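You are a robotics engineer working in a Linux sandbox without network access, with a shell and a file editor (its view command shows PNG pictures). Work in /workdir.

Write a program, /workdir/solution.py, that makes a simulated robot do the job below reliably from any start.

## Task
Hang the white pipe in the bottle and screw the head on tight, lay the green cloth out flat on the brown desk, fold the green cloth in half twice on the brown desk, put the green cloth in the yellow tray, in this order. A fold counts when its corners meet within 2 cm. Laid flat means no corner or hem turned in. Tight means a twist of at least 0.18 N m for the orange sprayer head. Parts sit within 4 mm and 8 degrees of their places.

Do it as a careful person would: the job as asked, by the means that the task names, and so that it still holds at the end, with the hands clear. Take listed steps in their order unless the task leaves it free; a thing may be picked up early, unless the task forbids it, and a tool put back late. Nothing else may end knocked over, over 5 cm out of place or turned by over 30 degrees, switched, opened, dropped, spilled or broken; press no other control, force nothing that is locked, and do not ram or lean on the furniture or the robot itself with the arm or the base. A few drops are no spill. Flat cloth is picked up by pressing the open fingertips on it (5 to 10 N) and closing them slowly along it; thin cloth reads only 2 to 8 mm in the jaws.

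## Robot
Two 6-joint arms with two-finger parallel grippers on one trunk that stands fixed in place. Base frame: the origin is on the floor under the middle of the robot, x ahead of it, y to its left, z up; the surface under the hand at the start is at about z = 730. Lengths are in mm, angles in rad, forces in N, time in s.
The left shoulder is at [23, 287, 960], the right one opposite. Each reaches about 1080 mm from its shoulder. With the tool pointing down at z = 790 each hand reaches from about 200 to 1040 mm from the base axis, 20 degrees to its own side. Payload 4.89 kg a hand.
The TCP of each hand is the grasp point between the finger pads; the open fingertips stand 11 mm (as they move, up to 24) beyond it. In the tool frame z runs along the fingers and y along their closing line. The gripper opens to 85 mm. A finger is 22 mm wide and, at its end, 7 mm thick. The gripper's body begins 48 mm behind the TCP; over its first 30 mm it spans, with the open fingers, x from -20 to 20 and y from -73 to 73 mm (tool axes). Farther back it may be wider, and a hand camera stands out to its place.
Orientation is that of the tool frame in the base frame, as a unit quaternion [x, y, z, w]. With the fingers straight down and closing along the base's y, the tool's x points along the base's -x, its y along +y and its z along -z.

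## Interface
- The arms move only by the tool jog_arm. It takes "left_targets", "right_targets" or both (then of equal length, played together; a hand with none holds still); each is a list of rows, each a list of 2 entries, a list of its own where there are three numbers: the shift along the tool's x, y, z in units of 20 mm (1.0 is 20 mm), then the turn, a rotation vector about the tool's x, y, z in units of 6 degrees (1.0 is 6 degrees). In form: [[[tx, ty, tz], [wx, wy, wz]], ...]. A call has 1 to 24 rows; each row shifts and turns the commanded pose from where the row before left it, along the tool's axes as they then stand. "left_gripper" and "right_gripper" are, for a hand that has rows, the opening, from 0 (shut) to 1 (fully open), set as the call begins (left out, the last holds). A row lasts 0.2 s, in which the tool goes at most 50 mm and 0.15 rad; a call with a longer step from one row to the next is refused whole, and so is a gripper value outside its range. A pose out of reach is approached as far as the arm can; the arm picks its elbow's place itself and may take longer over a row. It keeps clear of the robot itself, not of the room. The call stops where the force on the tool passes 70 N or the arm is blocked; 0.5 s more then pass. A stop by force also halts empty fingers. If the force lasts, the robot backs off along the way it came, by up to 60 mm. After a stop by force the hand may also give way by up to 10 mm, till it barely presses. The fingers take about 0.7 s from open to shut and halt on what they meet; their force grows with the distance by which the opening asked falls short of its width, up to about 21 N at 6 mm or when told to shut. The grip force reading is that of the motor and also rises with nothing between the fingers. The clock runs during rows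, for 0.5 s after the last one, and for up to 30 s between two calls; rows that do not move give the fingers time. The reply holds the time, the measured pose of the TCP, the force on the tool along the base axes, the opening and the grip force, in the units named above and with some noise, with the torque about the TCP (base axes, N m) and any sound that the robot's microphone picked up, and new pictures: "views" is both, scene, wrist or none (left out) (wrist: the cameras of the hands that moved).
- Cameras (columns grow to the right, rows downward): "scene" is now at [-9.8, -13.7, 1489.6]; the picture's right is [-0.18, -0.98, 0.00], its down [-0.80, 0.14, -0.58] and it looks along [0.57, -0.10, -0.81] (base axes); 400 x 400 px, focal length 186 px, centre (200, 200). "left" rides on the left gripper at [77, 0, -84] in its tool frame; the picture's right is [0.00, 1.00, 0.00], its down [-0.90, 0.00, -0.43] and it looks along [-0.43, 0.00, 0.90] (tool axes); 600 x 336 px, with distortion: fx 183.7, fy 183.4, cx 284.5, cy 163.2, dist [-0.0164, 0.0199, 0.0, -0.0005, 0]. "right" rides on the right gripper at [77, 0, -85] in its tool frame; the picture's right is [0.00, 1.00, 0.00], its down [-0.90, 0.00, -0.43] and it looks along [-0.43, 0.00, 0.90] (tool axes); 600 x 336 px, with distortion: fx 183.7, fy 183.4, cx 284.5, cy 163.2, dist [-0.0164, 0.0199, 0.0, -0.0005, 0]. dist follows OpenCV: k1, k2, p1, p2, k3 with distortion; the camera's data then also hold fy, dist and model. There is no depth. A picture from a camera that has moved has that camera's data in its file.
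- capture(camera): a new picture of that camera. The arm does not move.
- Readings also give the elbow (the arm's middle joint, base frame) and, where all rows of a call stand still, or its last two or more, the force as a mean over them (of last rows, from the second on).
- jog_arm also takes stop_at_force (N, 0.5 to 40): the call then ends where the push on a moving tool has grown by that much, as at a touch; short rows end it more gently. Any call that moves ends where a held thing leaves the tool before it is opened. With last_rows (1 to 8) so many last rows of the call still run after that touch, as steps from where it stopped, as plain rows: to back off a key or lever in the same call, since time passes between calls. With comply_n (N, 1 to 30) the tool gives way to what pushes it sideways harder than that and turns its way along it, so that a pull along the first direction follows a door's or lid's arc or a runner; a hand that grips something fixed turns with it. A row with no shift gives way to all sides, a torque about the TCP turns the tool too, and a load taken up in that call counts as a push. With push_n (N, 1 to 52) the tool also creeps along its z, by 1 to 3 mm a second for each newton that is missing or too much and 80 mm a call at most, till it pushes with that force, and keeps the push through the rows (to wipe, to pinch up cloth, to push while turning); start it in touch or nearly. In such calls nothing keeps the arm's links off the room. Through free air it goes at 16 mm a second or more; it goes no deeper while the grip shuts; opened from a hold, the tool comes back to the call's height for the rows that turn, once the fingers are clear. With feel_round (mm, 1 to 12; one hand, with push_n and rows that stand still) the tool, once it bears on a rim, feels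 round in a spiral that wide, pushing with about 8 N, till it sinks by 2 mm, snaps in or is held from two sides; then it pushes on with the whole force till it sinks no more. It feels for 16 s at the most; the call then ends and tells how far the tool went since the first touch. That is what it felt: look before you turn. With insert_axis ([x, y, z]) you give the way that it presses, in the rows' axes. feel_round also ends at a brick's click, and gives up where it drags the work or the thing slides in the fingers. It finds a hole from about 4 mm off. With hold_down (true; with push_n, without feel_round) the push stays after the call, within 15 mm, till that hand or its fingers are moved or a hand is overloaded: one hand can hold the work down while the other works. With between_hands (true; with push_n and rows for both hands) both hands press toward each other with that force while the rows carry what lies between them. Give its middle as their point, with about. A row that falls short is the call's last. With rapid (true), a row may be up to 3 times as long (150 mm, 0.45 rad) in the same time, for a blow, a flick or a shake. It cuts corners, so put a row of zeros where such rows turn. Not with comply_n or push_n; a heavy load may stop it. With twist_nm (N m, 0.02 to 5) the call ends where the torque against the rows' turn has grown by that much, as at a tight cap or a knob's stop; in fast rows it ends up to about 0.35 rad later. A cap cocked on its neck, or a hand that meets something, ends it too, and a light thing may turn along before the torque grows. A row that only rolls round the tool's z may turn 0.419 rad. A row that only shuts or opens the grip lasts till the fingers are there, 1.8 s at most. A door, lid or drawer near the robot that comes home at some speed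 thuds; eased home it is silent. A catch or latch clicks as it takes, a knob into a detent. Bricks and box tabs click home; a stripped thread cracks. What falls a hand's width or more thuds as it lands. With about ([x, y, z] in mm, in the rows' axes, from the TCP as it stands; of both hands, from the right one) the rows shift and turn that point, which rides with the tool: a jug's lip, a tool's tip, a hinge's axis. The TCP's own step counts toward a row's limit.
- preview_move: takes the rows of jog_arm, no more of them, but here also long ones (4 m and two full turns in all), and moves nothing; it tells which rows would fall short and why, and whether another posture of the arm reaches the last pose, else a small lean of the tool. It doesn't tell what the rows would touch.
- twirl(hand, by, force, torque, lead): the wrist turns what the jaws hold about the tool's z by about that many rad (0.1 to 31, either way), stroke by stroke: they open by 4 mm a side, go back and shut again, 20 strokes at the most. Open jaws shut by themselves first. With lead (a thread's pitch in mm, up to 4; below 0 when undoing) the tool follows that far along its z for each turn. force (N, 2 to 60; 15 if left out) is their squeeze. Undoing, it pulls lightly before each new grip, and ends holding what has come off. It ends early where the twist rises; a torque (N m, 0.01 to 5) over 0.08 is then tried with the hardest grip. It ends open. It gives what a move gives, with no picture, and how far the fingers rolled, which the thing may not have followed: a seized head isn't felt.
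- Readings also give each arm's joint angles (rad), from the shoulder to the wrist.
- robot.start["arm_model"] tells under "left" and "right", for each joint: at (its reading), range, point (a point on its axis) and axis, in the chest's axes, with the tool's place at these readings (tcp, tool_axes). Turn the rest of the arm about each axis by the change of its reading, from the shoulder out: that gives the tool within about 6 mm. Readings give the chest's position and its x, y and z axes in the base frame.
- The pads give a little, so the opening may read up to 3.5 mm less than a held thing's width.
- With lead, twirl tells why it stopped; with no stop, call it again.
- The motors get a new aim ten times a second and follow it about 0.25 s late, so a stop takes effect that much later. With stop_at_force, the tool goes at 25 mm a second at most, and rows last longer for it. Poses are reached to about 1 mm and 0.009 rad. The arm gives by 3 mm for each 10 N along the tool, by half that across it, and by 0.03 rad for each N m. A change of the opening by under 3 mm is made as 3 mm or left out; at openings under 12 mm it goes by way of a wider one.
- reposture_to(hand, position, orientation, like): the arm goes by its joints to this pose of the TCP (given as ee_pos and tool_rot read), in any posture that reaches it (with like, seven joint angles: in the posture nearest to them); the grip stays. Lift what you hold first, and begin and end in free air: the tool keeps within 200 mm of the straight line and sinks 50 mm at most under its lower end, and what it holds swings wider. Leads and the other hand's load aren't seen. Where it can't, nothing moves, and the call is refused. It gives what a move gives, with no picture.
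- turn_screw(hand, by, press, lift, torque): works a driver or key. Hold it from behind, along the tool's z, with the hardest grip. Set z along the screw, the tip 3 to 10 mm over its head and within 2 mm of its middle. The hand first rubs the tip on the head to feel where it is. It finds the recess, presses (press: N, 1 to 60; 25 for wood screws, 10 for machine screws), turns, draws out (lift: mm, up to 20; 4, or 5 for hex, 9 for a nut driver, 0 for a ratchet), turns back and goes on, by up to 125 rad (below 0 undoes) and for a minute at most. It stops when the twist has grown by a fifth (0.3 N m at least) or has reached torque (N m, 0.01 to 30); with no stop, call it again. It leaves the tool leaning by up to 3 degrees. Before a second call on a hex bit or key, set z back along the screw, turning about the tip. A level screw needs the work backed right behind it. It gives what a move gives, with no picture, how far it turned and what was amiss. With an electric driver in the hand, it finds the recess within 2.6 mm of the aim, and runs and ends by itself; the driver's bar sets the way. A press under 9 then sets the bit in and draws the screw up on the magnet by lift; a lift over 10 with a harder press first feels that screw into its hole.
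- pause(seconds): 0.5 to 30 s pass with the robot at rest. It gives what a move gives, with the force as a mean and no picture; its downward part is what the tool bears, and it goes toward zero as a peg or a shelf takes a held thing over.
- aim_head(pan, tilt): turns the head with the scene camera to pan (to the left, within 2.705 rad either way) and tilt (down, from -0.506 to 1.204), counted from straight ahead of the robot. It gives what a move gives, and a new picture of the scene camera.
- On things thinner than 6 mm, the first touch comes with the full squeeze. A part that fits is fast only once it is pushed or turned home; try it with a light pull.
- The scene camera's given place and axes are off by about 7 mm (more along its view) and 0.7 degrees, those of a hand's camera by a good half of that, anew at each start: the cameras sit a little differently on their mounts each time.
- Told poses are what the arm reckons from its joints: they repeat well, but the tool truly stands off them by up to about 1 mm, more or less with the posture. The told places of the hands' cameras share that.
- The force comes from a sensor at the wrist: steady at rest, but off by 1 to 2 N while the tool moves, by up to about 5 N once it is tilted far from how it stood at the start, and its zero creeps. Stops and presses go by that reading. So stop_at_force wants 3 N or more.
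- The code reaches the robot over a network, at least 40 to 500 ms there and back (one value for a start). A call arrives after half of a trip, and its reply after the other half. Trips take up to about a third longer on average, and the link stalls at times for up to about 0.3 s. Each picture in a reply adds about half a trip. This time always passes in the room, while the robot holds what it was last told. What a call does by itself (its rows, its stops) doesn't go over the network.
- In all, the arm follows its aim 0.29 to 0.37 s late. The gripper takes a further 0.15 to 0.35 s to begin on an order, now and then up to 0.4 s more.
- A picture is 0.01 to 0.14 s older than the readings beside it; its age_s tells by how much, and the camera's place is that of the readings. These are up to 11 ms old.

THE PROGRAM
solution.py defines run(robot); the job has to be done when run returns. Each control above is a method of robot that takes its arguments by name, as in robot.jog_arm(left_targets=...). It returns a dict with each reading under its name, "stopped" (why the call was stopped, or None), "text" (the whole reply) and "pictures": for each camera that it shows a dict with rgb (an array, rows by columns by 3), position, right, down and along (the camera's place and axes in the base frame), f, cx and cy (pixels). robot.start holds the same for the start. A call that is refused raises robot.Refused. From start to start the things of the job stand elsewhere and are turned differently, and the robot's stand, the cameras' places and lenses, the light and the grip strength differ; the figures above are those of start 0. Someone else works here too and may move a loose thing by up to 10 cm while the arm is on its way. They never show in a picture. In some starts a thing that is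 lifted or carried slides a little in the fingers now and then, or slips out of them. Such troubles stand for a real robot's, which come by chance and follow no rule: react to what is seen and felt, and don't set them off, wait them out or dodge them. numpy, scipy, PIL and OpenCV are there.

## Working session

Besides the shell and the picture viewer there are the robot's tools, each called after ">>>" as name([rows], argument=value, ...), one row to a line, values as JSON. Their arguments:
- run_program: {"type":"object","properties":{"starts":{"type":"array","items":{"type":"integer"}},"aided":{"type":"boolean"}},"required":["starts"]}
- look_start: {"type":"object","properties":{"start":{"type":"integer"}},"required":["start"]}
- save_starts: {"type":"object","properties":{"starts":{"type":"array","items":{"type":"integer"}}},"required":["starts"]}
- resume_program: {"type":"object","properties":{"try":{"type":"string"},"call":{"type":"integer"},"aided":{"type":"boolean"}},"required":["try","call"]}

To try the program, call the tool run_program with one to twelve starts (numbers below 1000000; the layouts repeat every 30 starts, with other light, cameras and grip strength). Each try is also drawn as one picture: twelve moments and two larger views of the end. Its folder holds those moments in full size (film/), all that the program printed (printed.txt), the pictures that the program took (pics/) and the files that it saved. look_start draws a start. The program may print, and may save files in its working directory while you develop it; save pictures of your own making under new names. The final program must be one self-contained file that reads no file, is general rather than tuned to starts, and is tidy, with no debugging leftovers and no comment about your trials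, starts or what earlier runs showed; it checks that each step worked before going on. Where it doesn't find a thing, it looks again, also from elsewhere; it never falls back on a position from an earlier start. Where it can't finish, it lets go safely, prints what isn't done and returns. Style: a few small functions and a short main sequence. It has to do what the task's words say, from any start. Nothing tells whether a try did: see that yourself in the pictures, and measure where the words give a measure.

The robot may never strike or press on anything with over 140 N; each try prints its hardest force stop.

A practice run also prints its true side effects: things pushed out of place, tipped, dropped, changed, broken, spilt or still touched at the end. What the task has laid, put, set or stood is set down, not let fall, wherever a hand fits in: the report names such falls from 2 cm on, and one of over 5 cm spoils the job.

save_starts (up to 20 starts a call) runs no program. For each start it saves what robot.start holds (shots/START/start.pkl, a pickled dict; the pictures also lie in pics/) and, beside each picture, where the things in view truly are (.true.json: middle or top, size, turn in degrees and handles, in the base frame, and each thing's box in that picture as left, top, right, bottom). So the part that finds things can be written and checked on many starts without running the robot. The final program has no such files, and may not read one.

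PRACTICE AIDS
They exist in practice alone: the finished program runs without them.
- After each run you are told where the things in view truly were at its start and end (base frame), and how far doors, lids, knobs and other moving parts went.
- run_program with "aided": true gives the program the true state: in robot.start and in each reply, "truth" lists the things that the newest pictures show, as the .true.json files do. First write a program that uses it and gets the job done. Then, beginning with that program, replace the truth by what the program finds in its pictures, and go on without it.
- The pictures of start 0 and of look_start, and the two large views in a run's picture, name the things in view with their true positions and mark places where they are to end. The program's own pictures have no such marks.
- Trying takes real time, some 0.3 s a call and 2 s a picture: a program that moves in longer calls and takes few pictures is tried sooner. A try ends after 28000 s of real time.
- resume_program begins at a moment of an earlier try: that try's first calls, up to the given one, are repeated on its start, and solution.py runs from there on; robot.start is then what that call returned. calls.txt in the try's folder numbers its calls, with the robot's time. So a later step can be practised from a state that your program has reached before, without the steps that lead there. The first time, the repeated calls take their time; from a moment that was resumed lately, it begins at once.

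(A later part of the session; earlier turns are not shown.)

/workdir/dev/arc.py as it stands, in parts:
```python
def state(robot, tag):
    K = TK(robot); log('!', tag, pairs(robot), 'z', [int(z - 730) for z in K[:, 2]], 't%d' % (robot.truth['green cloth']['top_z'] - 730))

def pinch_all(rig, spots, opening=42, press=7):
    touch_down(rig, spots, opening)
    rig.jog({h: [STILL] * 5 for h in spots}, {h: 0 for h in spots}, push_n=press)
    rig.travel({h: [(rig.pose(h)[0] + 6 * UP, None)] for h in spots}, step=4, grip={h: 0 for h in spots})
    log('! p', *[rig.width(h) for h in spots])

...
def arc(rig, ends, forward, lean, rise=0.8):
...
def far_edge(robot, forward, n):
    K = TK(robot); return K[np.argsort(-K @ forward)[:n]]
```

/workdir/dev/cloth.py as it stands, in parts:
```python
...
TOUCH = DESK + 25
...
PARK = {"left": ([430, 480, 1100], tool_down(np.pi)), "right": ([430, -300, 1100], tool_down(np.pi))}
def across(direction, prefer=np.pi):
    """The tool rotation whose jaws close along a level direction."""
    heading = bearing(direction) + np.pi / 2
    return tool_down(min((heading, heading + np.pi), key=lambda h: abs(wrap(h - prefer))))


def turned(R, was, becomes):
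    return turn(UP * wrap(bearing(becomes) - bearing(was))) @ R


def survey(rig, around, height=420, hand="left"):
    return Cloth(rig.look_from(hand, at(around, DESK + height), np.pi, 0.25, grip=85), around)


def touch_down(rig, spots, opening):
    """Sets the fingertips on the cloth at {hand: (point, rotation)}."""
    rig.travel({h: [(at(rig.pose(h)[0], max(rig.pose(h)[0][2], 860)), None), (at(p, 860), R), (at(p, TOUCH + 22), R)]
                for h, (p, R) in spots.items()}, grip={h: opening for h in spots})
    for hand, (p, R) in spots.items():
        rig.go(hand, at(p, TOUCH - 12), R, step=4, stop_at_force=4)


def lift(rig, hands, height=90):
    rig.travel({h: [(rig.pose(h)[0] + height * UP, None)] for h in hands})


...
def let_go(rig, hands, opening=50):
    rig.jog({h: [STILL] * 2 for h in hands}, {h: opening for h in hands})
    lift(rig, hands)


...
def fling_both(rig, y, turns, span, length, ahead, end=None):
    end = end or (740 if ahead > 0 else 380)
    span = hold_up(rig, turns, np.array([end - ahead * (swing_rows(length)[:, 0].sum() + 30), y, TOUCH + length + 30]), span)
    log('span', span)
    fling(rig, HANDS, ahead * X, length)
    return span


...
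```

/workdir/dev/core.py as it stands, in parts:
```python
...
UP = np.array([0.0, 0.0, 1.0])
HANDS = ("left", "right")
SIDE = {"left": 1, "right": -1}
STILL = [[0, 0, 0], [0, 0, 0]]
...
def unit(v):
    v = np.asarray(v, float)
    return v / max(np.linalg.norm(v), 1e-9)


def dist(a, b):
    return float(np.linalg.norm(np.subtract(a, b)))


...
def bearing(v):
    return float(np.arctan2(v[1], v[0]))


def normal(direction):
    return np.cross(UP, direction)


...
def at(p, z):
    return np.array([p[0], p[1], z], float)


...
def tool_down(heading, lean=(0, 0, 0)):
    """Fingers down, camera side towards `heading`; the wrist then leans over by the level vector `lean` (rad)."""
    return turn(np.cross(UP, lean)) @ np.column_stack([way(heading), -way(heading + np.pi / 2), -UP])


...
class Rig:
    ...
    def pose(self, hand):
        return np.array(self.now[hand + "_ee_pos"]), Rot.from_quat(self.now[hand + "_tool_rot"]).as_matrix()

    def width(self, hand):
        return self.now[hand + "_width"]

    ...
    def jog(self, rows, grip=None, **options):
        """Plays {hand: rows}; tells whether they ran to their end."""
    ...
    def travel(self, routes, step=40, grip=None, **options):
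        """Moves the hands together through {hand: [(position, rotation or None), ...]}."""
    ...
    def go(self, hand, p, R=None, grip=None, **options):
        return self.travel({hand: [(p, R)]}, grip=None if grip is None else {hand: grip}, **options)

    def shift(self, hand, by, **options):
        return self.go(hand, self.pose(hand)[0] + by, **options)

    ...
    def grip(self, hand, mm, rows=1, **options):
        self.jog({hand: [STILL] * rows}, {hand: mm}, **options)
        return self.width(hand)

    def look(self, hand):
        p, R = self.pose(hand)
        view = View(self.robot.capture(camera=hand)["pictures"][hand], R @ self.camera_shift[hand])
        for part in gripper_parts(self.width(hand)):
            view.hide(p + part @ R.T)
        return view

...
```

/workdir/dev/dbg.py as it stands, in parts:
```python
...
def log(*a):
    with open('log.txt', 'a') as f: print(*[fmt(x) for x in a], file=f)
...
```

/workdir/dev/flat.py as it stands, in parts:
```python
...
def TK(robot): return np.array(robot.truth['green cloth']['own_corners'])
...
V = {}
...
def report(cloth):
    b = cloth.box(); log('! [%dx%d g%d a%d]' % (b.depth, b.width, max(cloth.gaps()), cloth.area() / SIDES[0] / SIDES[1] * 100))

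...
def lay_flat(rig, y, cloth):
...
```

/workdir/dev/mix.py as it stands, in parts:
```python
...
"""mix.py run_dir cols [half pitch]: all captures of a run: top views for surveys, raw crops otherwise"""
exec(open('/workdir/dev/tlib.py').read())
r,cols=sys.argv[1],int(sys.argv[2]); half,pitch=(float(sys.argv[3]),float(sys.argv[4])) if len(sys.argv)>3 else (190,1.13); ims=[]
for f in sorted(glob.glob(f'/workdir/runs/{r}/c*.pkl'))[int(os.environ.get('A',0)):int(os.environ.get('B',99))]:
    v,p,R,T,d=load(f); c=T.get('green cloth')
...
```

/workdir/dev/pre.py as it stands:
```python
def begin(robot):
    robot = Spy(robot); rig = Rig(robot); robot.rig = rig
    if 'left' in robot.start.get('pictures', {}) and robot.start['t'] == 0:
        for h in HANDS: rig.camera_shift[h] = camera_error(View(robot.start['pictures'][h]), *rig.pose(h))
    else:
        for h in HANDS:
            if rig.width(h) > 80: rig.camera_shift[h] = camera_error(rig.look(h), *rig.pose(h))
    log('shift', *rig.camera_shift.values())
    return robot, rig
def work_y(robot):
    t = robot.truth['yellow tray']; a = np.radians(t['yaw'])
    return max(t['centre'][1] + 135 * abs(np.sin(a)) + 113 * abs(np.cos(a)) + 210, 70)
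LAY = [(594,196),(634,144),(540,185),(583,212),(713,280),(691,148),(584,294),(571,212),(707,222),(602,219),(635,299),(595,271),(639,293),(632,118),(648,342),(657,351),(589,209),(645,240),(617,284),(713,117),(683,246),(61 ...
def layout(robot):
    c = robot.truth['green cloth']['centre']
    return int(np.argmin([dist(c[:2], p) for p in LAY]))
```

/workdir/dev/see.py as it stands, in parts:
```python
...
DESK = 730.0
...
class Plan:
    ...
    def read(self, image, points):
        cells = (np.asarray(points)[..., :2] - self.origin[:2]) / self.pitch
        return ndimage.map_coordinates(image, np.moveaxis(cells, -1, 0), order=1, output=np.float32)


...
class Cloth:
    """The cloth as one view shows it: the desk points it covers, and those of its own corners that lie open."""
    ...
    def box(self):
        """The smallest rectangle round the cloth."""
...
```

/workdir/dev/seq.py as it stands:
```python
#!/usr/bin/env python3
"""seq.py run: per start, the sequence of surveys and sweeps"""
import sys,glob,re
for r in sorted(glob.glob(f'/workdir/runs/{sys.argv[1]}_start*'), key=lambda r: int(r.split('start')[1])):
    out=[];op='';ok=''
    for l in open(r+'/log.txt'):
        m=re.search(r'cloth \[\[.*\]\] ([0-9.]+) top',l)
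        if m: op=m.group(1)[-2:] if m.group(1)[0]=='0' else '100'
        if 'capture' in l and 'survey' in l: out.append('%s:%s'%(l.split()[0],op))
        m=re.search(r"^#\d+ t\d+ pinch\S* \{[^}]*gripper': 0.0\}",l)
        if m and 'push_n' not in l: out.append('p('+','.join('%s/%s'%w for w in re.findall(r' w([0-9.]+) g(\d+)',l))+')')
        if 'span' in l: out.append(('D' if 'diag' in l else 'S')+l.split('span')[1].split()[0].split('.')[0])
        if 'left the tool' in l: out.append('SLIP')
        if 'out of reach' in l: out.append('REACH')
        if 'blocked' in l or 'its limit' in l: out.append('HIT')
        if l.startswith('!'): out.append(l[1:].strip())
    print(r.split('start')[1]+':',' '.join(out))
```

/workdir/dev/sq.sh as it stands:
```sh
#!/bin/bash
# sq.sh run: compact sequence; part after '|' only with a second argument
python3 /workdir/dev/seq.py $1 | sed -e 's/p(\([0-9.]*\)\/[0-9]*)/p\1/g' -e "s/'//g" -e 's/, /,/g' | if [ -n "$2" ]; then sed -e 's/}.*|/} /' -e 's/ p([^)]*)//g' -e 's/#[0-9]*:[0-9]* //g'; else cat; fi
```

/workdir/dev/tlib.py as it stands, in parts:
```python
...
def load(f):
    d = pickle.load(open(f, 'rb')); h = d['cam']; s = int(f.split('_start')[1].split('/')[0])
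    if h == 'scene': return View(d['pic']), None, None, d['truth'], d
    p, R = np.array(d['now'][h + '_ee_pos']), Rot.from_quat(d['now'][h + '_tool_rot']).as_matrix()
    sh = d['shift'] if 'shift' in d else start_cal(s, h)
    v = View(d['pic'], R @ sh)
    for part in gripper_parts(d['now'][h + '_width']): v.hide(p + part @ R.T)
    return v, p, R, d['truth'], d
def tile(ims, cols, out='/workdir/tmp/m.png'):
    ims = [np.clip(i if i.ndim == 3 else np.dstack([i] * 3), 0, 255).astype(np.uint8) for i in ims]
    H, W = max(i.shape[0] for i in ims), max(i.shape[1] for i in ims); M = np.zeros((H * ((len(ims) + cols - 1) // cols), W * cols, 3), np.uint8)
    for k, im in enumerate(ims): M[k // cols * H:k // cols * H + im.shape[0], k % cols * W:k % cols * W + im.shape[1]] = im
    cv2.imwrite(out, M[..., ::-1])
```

View /workdir/tmp/m.png

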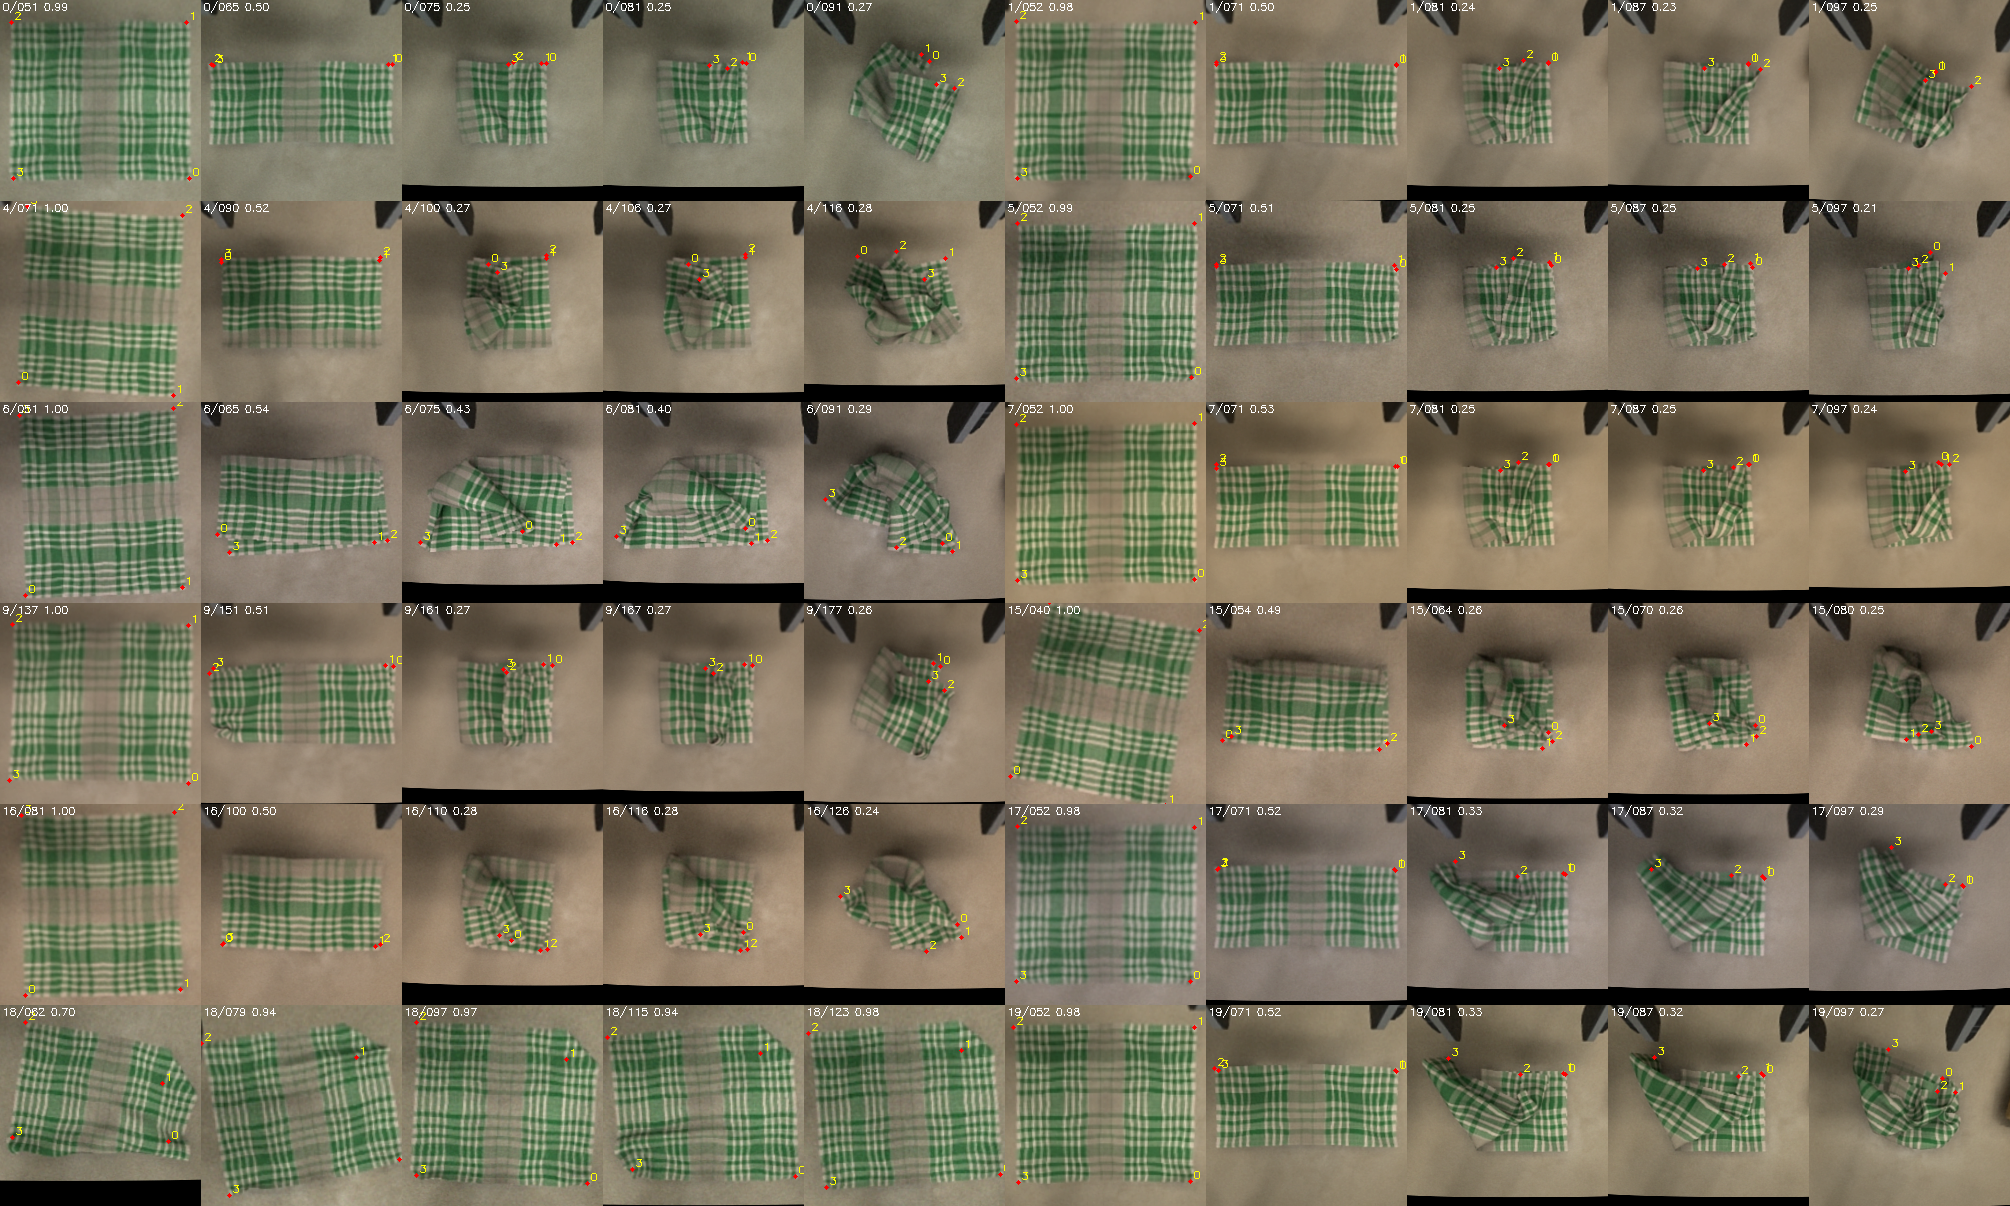

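```bash
cd /workdir/dev
cat > e28.py <<'E'

def press(rig, spots, force=8):
    touch_down(rig, spots, 0)
    rig.jog({h: [STILL] * 2 for h in spots}, push_n=force)
    lift(rig, spots, 60)

def fold_once(rig, y, cloth, ahead):
    b = cloth.box()
    press(rig, {h: (b.middle + ahead * (b.depth / 2 - 19) * b.ahead + SIDE[h] * (b.width / 2 - 18) * b.left, across(b.ahead, SIDE[h] * np.pi / 2)) for h in HANDS})
    pinch_all(rig, {h: (b.middle + SIDE[h] * (b.width / 2 - 14) * b.left, across(b.ahead, SIDE[h] * np.pi / 2)) for h in HANDS}, 52, 7)
    fling_both(rig, y, {h: turned(rig.pose(h)[1], b.ahead, X) for h in HANDS}, b.width - 30, b.depth / 2 - 15, 1, 630)
    let_go(rig, HANDS, 35); rig.go('right', *PARK['right']); state(rig.robot, 'F1')
    cloth = survey(rig, [560, y, 0], 330); report(cloth)
    return cloth

def under(p, R, opening):
    """The TCP that puts the lower fingertip at p."""
    return p - R @ [0, -np.sign(R[2, 1]) * (opening / 2 + 7), 25 - 14 * (opening / 85) ** 3]

def scoop(rig, hand, corner, along, inward, reach, camera):
    helper = 'left' if hand == 'right' else 'right'; W = 70
    rig.go(hand, *PARK[hand])
    pinch_all(rig, {helper: (corner + V['in'] * inward + 17 * along, tool_down(camera[0], 0.3 * inward))}, 48, 7)
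    rig.go(helper, at(rig.pose(helper)[0] - 5 * along, TOUCH + V['h']), step=10); state(rig.robot, 'up')
    R = tool_down(camera[1], -1.05 * inward)
    start = under(at(corner - 35 * along + 8 * inward, DESK), R, W)
    rig.travel({hand: [(start + 150 * UP - 120 * inward, R), (start + 15 * UP - 40 * inward, R)]}, grip={hand: W})
    rig.go(hand, start - 10 * UP - 40 * inward, R, step=4, stop_at_force=4)
    start[2] = rig.pose(hand)[0][2] + 3; log('! z%.1f' % (start[2] - under(at(corner, DESK), R, W)[2]))
    rig.go(hand, start, R); rig.look(hand)
    rig.travel({hand: [(start + 65 * along, R), (start + (35 + reach) * along + 12 * inward, R)]}, step=10); rig.look(hand)
    rig.go(helper, at(rig.pose(helper)[0] - 12 * along, TOUCH + 12), step=10)
    rig.grip(helper, 40, 2); rig.shift(helper, 120 * UP + 60 * inward); state(rig.robot, 'in')
    survey(rig, corner + 70 * along + 110 * inward - 20 * X, 330, helper)
    rig.go(helper, *PARK[helper])
    return R, W

def fold_twice(rig, y, cloth):
    b = cloth.box(); f = -b.left; K = TK(rig.robot); L = dist(K[np.argmax(K[:, 1])], K[np.argmin(K[:, 1])])
    free = K.mean(0); corner = at(free - L / 2 * f + 138 * b.ahead, DESK)
    R, W = scoop(rig, 'left', corner, -b.ahead, f, 80, (bearing(f), bearing(-b.ahead)))
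    near, far = far_edge(rig.robot, -f, 2).mean(0), far_edge(rig.robot, f, 2).mean(0)
    f = unit(at(far, 0) - at(near, 0)); side = normal(f); R = tool_down(bearing(-side), -1.05 * f)
    rig.go('left', at(under(near + 18 * f + V['lat'] * side, R, W), rig.pose('left')[0][2]), R, step=8)
    rig.grip('left', 0, 3); log('! w', rig.width('left')); state(rig.robot, 'shut'); rig.look('left')
    far = far_edge(rig.robot, f, 2).mean(0)
    arc(rig, {'left': at(far - 24 * f + V['lat'] * side, DESK + 14)}, f, 1.05 + V['lean'], 0.75); state(rig.robot, 'held')
    rig.travel({'left': [(rig.pose('left')[0] + 10 * UP, None)] * 2}, grip={'left': 24})
    rig.shift('left', -70 * rig.pose('left')[1][:, 2], step=15); state(rig.robot, 'F2')
    cloth = survey(rig, far - 80 * f + 40 * side, 280); report(cloth)
    return f, side, L

def transfer(rig, f, side, L):
    K = at(np.median(TK(rig.robot), 0), DESK)
    R, W = scoop(rig, 'right', K - L / 2 * f, f, side, L / 2 - V['lat2'], (bearing(-side), bearing(f)))
    K = at(np.median(TK(rig.robot), 0), DESK)
    rig.go('right', at(under(K + 18 * side - V['lat2'] * f, R, W), rig.pose('right')[0][2]), R, step=8)
    rig.grip('right', 0, 3); log('! w', rig.width('right')); rig.look('right')
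    p = K - V['lat2'] * f; D = tool_down(bearing(f))
    rig.travel({'right': [(at(p + 40 * side, TOUCH + 80), None), (at(p + 100 * side, TOUCH + 200), D), (at(p + 100 * side + 50 * Y, TOUCH + 200), D), (at(p + 125 * side, TOUCH + 125), D)]}, step=20); state(rig.robot, 'air')
    rig.travel({'right': [(at(p + 110 * side, TOUCH + 105), D), (at(p + 60 * side, TOUCH + 55), D), (at(p - 5 * side, TOUCH + 14), tool_down(bearing(f), -0.4 * side))]}, step=12)
    rig.travel({'right': [(rig.pose('right')[0] + 6 * UP, None)] * 2}, grip={'right': 30})
    rig.shift('right', -70 * rig.pose('right')[1][:, 2], step=15); state(rig.robot, 'T'); rig.go('right', *PARK['right'])
    cloth = survey(rig, p + 40 * side, 280); report(cloth)

def run(robot):
    robot, rig = begin(robot); y = work_y(robot) if 'yellow tray' in robot.truth else 150; n = layout(robot)
    V.update({'in': [55, 70][n % 2]}, h=[50, 70][n // 2 % 2], lat=[50, 62][n // 4 % 2], lean=0.6, lat2=[40, 65][n // 3 % 2]); log('!', V)
    done = lay_flat(rig, y, survey(rig, np.array(robot.truth['green cloth']['centre']), 280))
    if done:
        log('! |'); y = max(y, 170)
        cloth = fold_once(rig, y, done[0], done[1] or 1)
        transfer(rig, *fold_twice(rig, y, cloth))
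E
./mk.sh core.py see.py cloth.py dbg.py pre.py flat.py arc.py e28.py; python3 -c "import ast;ast.parse(open('/workdir/solution.py').read())"; sed -n '48,54p' /workdir/runs/034_start7/calls.txt | cut -c1-150
```

```text
48 117.0 s jog_arm
49 118.3 s jog_arm
50 121.2 s jog_arm
51 123.4 s jog_arm
52 123.5 s capture
53 128.5 s jog_arm
54 130.7 s jog_arm
```

View /workdir/runs/034_start7/film.png

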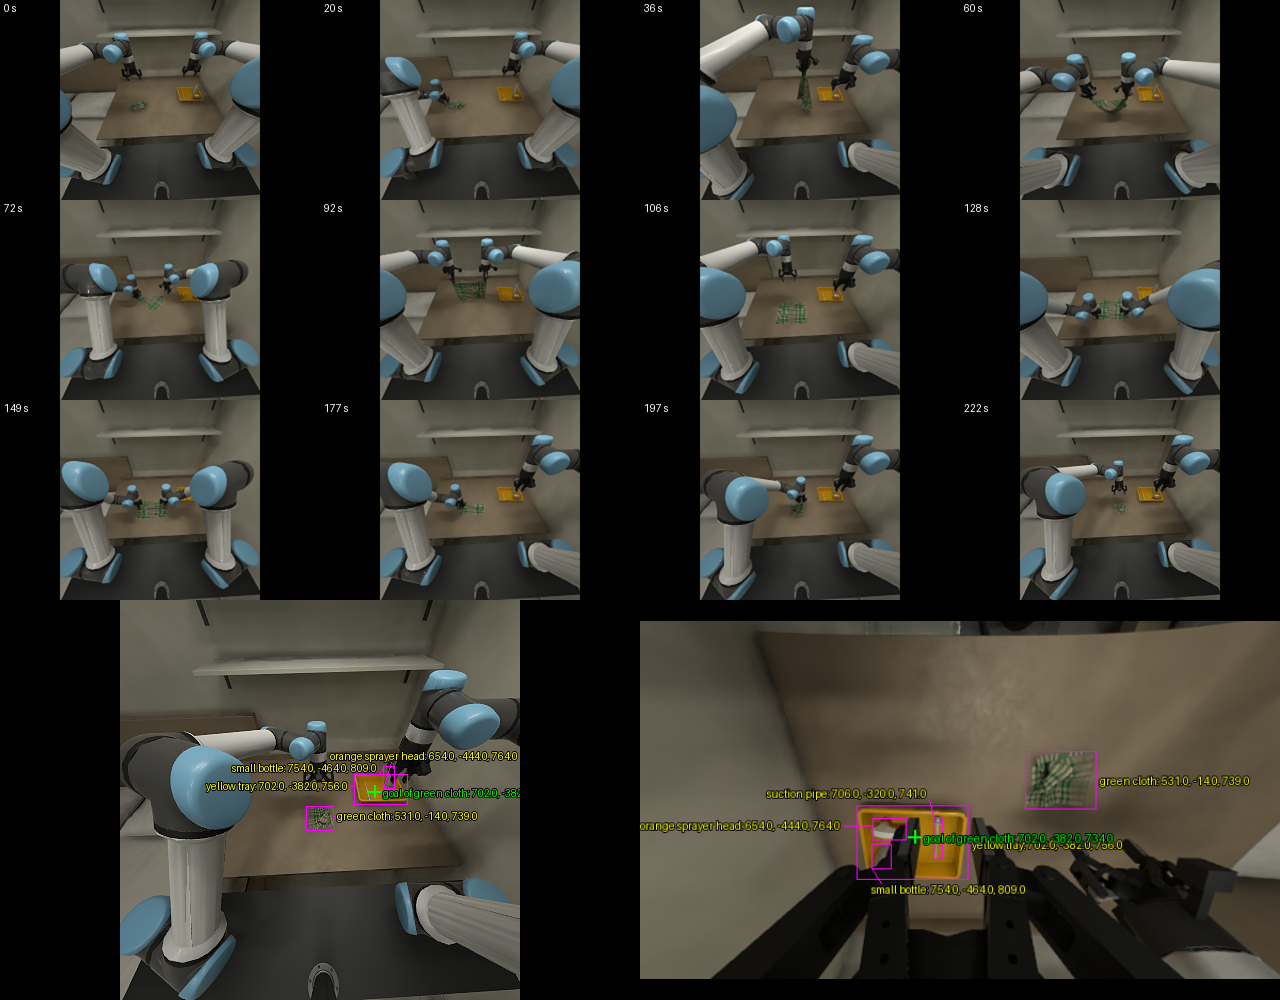

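```bash
cd /workdir/dev; python3 - <<'E'
s=open('e28.py').read()
s=s[:s.index('def run(robot)')]+'''def run(robot):
    robot, rig = begin(robot); y = work_y(robot) if 'yellow tray' in robot.truth else 150
    n = layout(robot) if robot.start['t'] == 0 else int(robot.start['t'] * 10)
    V.update({'in': [55, 70][n % 2]}, h=[50, 70][n // 2 % 2], lat=[50, 62][n // 4 % 2], lean=0.6, lat2=[40, 65][n // 3 % 2]); log('!', V)
    done = lay_flat(rig, y, survey(rig, np.array(robot.truth['green cloth']['centre']), 280)) if robot.start['t'] == 0 else (Cloth(rig.look('left'), robot.truth['green cloth']['centre']), -1)
    if done:
        log('! |'); y = max(y, 170)
        cloth = fold_once(rig, y, done[0], done[1] or 1)
        transfer(rig, *fold_twice(rig, y, cloth))
'''
open('e28.py','w').write(s)
E
./mk.sh core.py see.py cloth.py dbg.py pre.py flat.py arc.py e28.py
```

```text
(no output)
```

>>> resume_program(try="034_start7", call=51, aided=true)

```text
start 7: the program ran to its end; ended at 279 s after 76 calls; force stops 2, the hardest at 81 N; side effects: none; picture: runs/035_start7/film.png
truly, at the start (base frame, mm): small bottle middle [754.0, -464.0, 809.0], turned -93.0 degrees; suction pipe middle [706.0, -320.0, 741.0], turned -93.0 degrees; orange sprayer head middle [654.0, -444.0, 764.0], turned -93.0 degrees; green cloth middle [571.0, 212.0, 749.0], its own corners [[601.0, 203.0, 731.0], [627.0, 126.0, 739.0], [527.0, 196.0, 766.0], [609.0, 335.0, 732.0]], 23% lying open; brown desk top [663.0, -45.0, 730.0], turned -90.0 degrees; round tray top [702.0, -382.0, 734.0], turned -93.0 degrees; yellow tray middle [702.0, -382.0, 756.0], turned -93.0 degrees
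truly, at the end (base frame, mm): small bottle middle [754.0, -464.0, 809.0], turned -93.0 degrees; suction pipe middle [706.0, -320.0, 741.0], turned -93.0 degrees; orange sprayer head middle [654.0, -444.0, 764.0], turned -93.0 degrees; green cloth middle [567.0, 159.0, 744.0], its own corners [[563.0, 99.0, 731.0], [537.0, 126.0, 733.0], [480.0, 74.0, 731.0], [489.0, 99.0, 731.0]], 24% lying open; brown desk top [663.0, -45.0, 730.0], turned -90.0 degrees; round tray top [702.0, -382.0, 734.0], turned -93.0 degrees
```

>>> resume_program(try="034_start1", call=51, aided=true)

```text
start 1: the program ran to its end; ended at 304 s after 75 calls; force stops 0; side effects: none; picture: runs/036_start1/film.png
truly, at the start (base frame, mm): small bottle middle [596.0, -223.0, 809.0], turned 64.0 degrees; suction pipe middle [582.0, -373.0, 741.0], turned 64.0 degrees; orange sprayer head middle [679.0, -281.0, 764.0], turned 64.0 degrees; green cloth middle [634.0, 144.0, 752.0], its own corners [[660.0, 129.0, 731.0], [658.0, 44.0, 746.0], [577.0, 119.0, 761.0], [695.0, 241.0, 732.0]], 22% lying open; brown desk top [713.0, -145.0, 730.0], turned -90.0 degrees; round tray top [610.0, -319.0, 734.0], turned 64.0 degrees; yellow tray middle [610.0, -319.0, 756.0], turned 64.0 degrees
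truly, at the end (base frame, mm): small bottle middle [596.0, -223.0, 809.0], turned 64.0 degrees; suction pipe middle [582.0, -373.0, 741.0], turned 64.0 degrees; orange sprayer head middle [679.0, -281.0, 764.0], turned 64.0 degrees; green cloth middle [718.0, 171.0, 752.0], its own corners [[654.0, 89.0, 731.0], [652.0, 163.0, 765.0], [769.0, 191.0, 731.0], [715.0, 176.0, 758.0]], 21% lying open; brown desk top [713.0, -145.0, 730.0], turned -90.0 degrees; round tray top [610.0, -319.0, 734.0], turned 64.0 degrees; yellow tray middle [610.0, -319.0, 756.0], turned 64.0 degrees
```

```bash
cd /workdir/dev; ls -lt --time-style=full-iso /workdir/runs | head -4; for r in 035 036; do ./sq.sh $r 1 | cut -c1-900; done
```

```text
total 668
drwxr-xr-x 4 agent agent 4096 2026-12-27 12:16:48.958155567 +0000 036_start1
drwxr-xr-x 4 agent agent 4096 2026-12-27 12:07:44.158136791 +0000 035_start7
drwxr-xr-x 4 agent agent 4096 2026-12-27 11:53:20.970107042 +0000 034_start9
7: {in: 55,h: 70,lat: 50,lean: 0.6,lat2: 65}  p 2.50 2.90 S278 F1 [3,318,314,316,312,4] z [2,1,1,3] t13 [137x311 g8 a46] p2.5 p 2.50 up [3,319,312,317,310,7] z [2,1,1,3] t96 z3.6 HIT in [3,317,312,315,311,5] z [3,1,1,3] t27 w 2.50 shut [3,309,305,308,303,15] z [3,1,13,16] t49 held [4,31,24,33,27,7] z [4,1,13,10] t42 F2 [3,32,25,34,27,7] z [2,1,4,3] t17 [158x129 g19 a21] p4.0 p 4.00 up [3,43,26,45,29,19] z [2,1,1,1] t89 z3.3 HIT in [4,40,26,42,29,16] z [2,1,6,4] t23 w 2.90 air [31,151,96,159,88,87] z [1,7,143,95] t150 T [37,86,74,77,55,26] z [1,3,1,1] t48 [144x126 g18 a18]
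1: {in: 70,h: 70,lat: 50,lean: 0.6,lat2: 65}  p 2.30 2.30 S282 F1 [11,316,309,316,309,7] z [11,1,1,2] t14 [139x311 g11 a46] p2.3 p 2.30 up [12,308,301,307,300,7] z [12,1,1,3] t87 z2.9 in [12,276,206,277,208,71] z [12,1,15,27] t45 w 1.70 shut [11,216,149,219,151,86] z [12,1,39,24] t55 held [11,33,141,38,141,123] z [12,1,30,8] t41 F2 [11,23,146,22,145,126] z [12,1,9,4] t37 [153x156 g30 a22] p2.0 p 2.00 up [11,28,126,29,129,99] z [12,1,12,48] t83 z4.0 in [10,13,134,12,131,124] z [11,1,8,3] t42 w 1.70 SLIP air [81,153,109,125,64,62] z [1,36,1,28] t65 T [81,153,109,125,64,62] z [1,35,1,28] t65 [131x174 g37 a20]
```

```bash
cd /workdir/dev; cat mix.py | head -20; grep -B3 -A1 -E 'blocked|its limit' /workdir/runs/035_start7/log.txt | cut -c1-330; python3 - <<'E'
exec(open('/workdir/dev/tlib.py').read())
ims=[]
for r in ('035_start7','036_start1'):
    for f in sorted(glob.glob(f'/workdir/runs/{r}/c*.pkl'))[-10:]:
        d=pickle.load(open(f,'rb')); im=np.ascontiguousarray(d['pic']['rgb'][:,100:500]).astype(float); im=np.ascontiguousarray(np.clip(im*110/np.median(im),0,255).astype(np.uint8))
        cv2.putText(im,f[-7:-4]+' '+d['cam']+' '+d['who'][:22],(2,14),0,.5,(255,255,0)); ims.append(im)
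tile(ims,5)
E
```

```text
#!/usr/bin/env python3
"""mix.py run_dir cols [half pitch]: all captures of a run: top views for surveys, raw crops otherwise"""
exec(open('/workdir/dev/tlib.py').read())
r,cols=sys.argv[1],int(sys.argv[2]); half,pitch=(float(sys.argv[3]),float(sys.argv[4])) if len(sys.argv)>3 else (190,1.13); ims=[]
for f in sorted(glob.glob(f'/workdir/runs/{r}/c*.pkl'))[int(os.environ.get('A',0)):int(os.environ.get('B',99))]:
    v,p,R,T,d=load(f); c=T.get('green cloth')
    if 'begin' in d['who']: continue
    if 'survey' in d['who'] and c:
        ctr=np.array(c['centre'],float); P=Plan(v,ctr,half,732,pitch)
        im=np.ascontiguousarray(np.clip(P.rgb[::-1, ::-1] * 125 / max(np.median(P.rgb[P.seen]), 30), 0, 255).astype(np.uint8))
        for i,k in enumerate(c['own_corners']):
            q=v.on_plane(v.pixels([k]),732)[0]
            u=(int((ctr[1]+half-q[1])/pitch),int((ctr[0]+half-q[0])/pitch)); cv2.circle(im,u,2,(255,0,0),-1); cv2.putText(im,'%d:%d'%(i,k[2]-730),(u[0]+3,u[1]-3),0,.4,(255,255,0))
    else: im=np.ascontiguousarray(v.rgb[:, 116:452] if v.rgb.shape[1]>500 else cv2.resize(v.rgb,(336,336)))
    cv2.putText(im,f[-7:-4]+(' %.2f top %d'%(c['lies_open'],c['top_z']-730) if c else ''),(2,12),0,.4,(255,255,255)); ims.append(im)
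tile(ims,cols)
! z3.6
#30 t192 scoop<fold_twice  l [684.3, 312.6, 778.6] F[0, 1, 0] Tz0.10 w70.6 g0
#31 capture left scoop<fold_twice
#32 t195 scoop<fold_twice  l [630.5, 317.5, 780.9] F[2, 2, -2] Tz0.13 w69.8 g0 stopped in row 10 (right hand): the force on the tool passed its limit at 80 N (the readings are from after the stop) (hand on the other arm); the commanded pose is now the measured one
      = cloth [[511, 30, 732], [514, 32, 731], [551, 347, 731], [551, 340, 733]] 0.40 top 829
--
! z3.3
#57 t242 scoop<transfer  r [541.0, 224.2, 778.3] F[-1, 0, -1] Tz0.09 w69.8 g0
#58 capture right scoop<transfer
#59 t245 scoop<transfer  r [529.8, 170.0, 778.7] F[-1, 2, -2] Tz0.09 w69.8 g0 stopped in row 10 (right hand): the force on the tool passed its limit at 81 N (the readings are from after the stop) (hand on the other arm); the commanded pose is now the measured one
      = cloth [[516, 70, 732], [519, 72, 731], [486, 102, 731], [493, 84, 731]] 0.19 top 822
```

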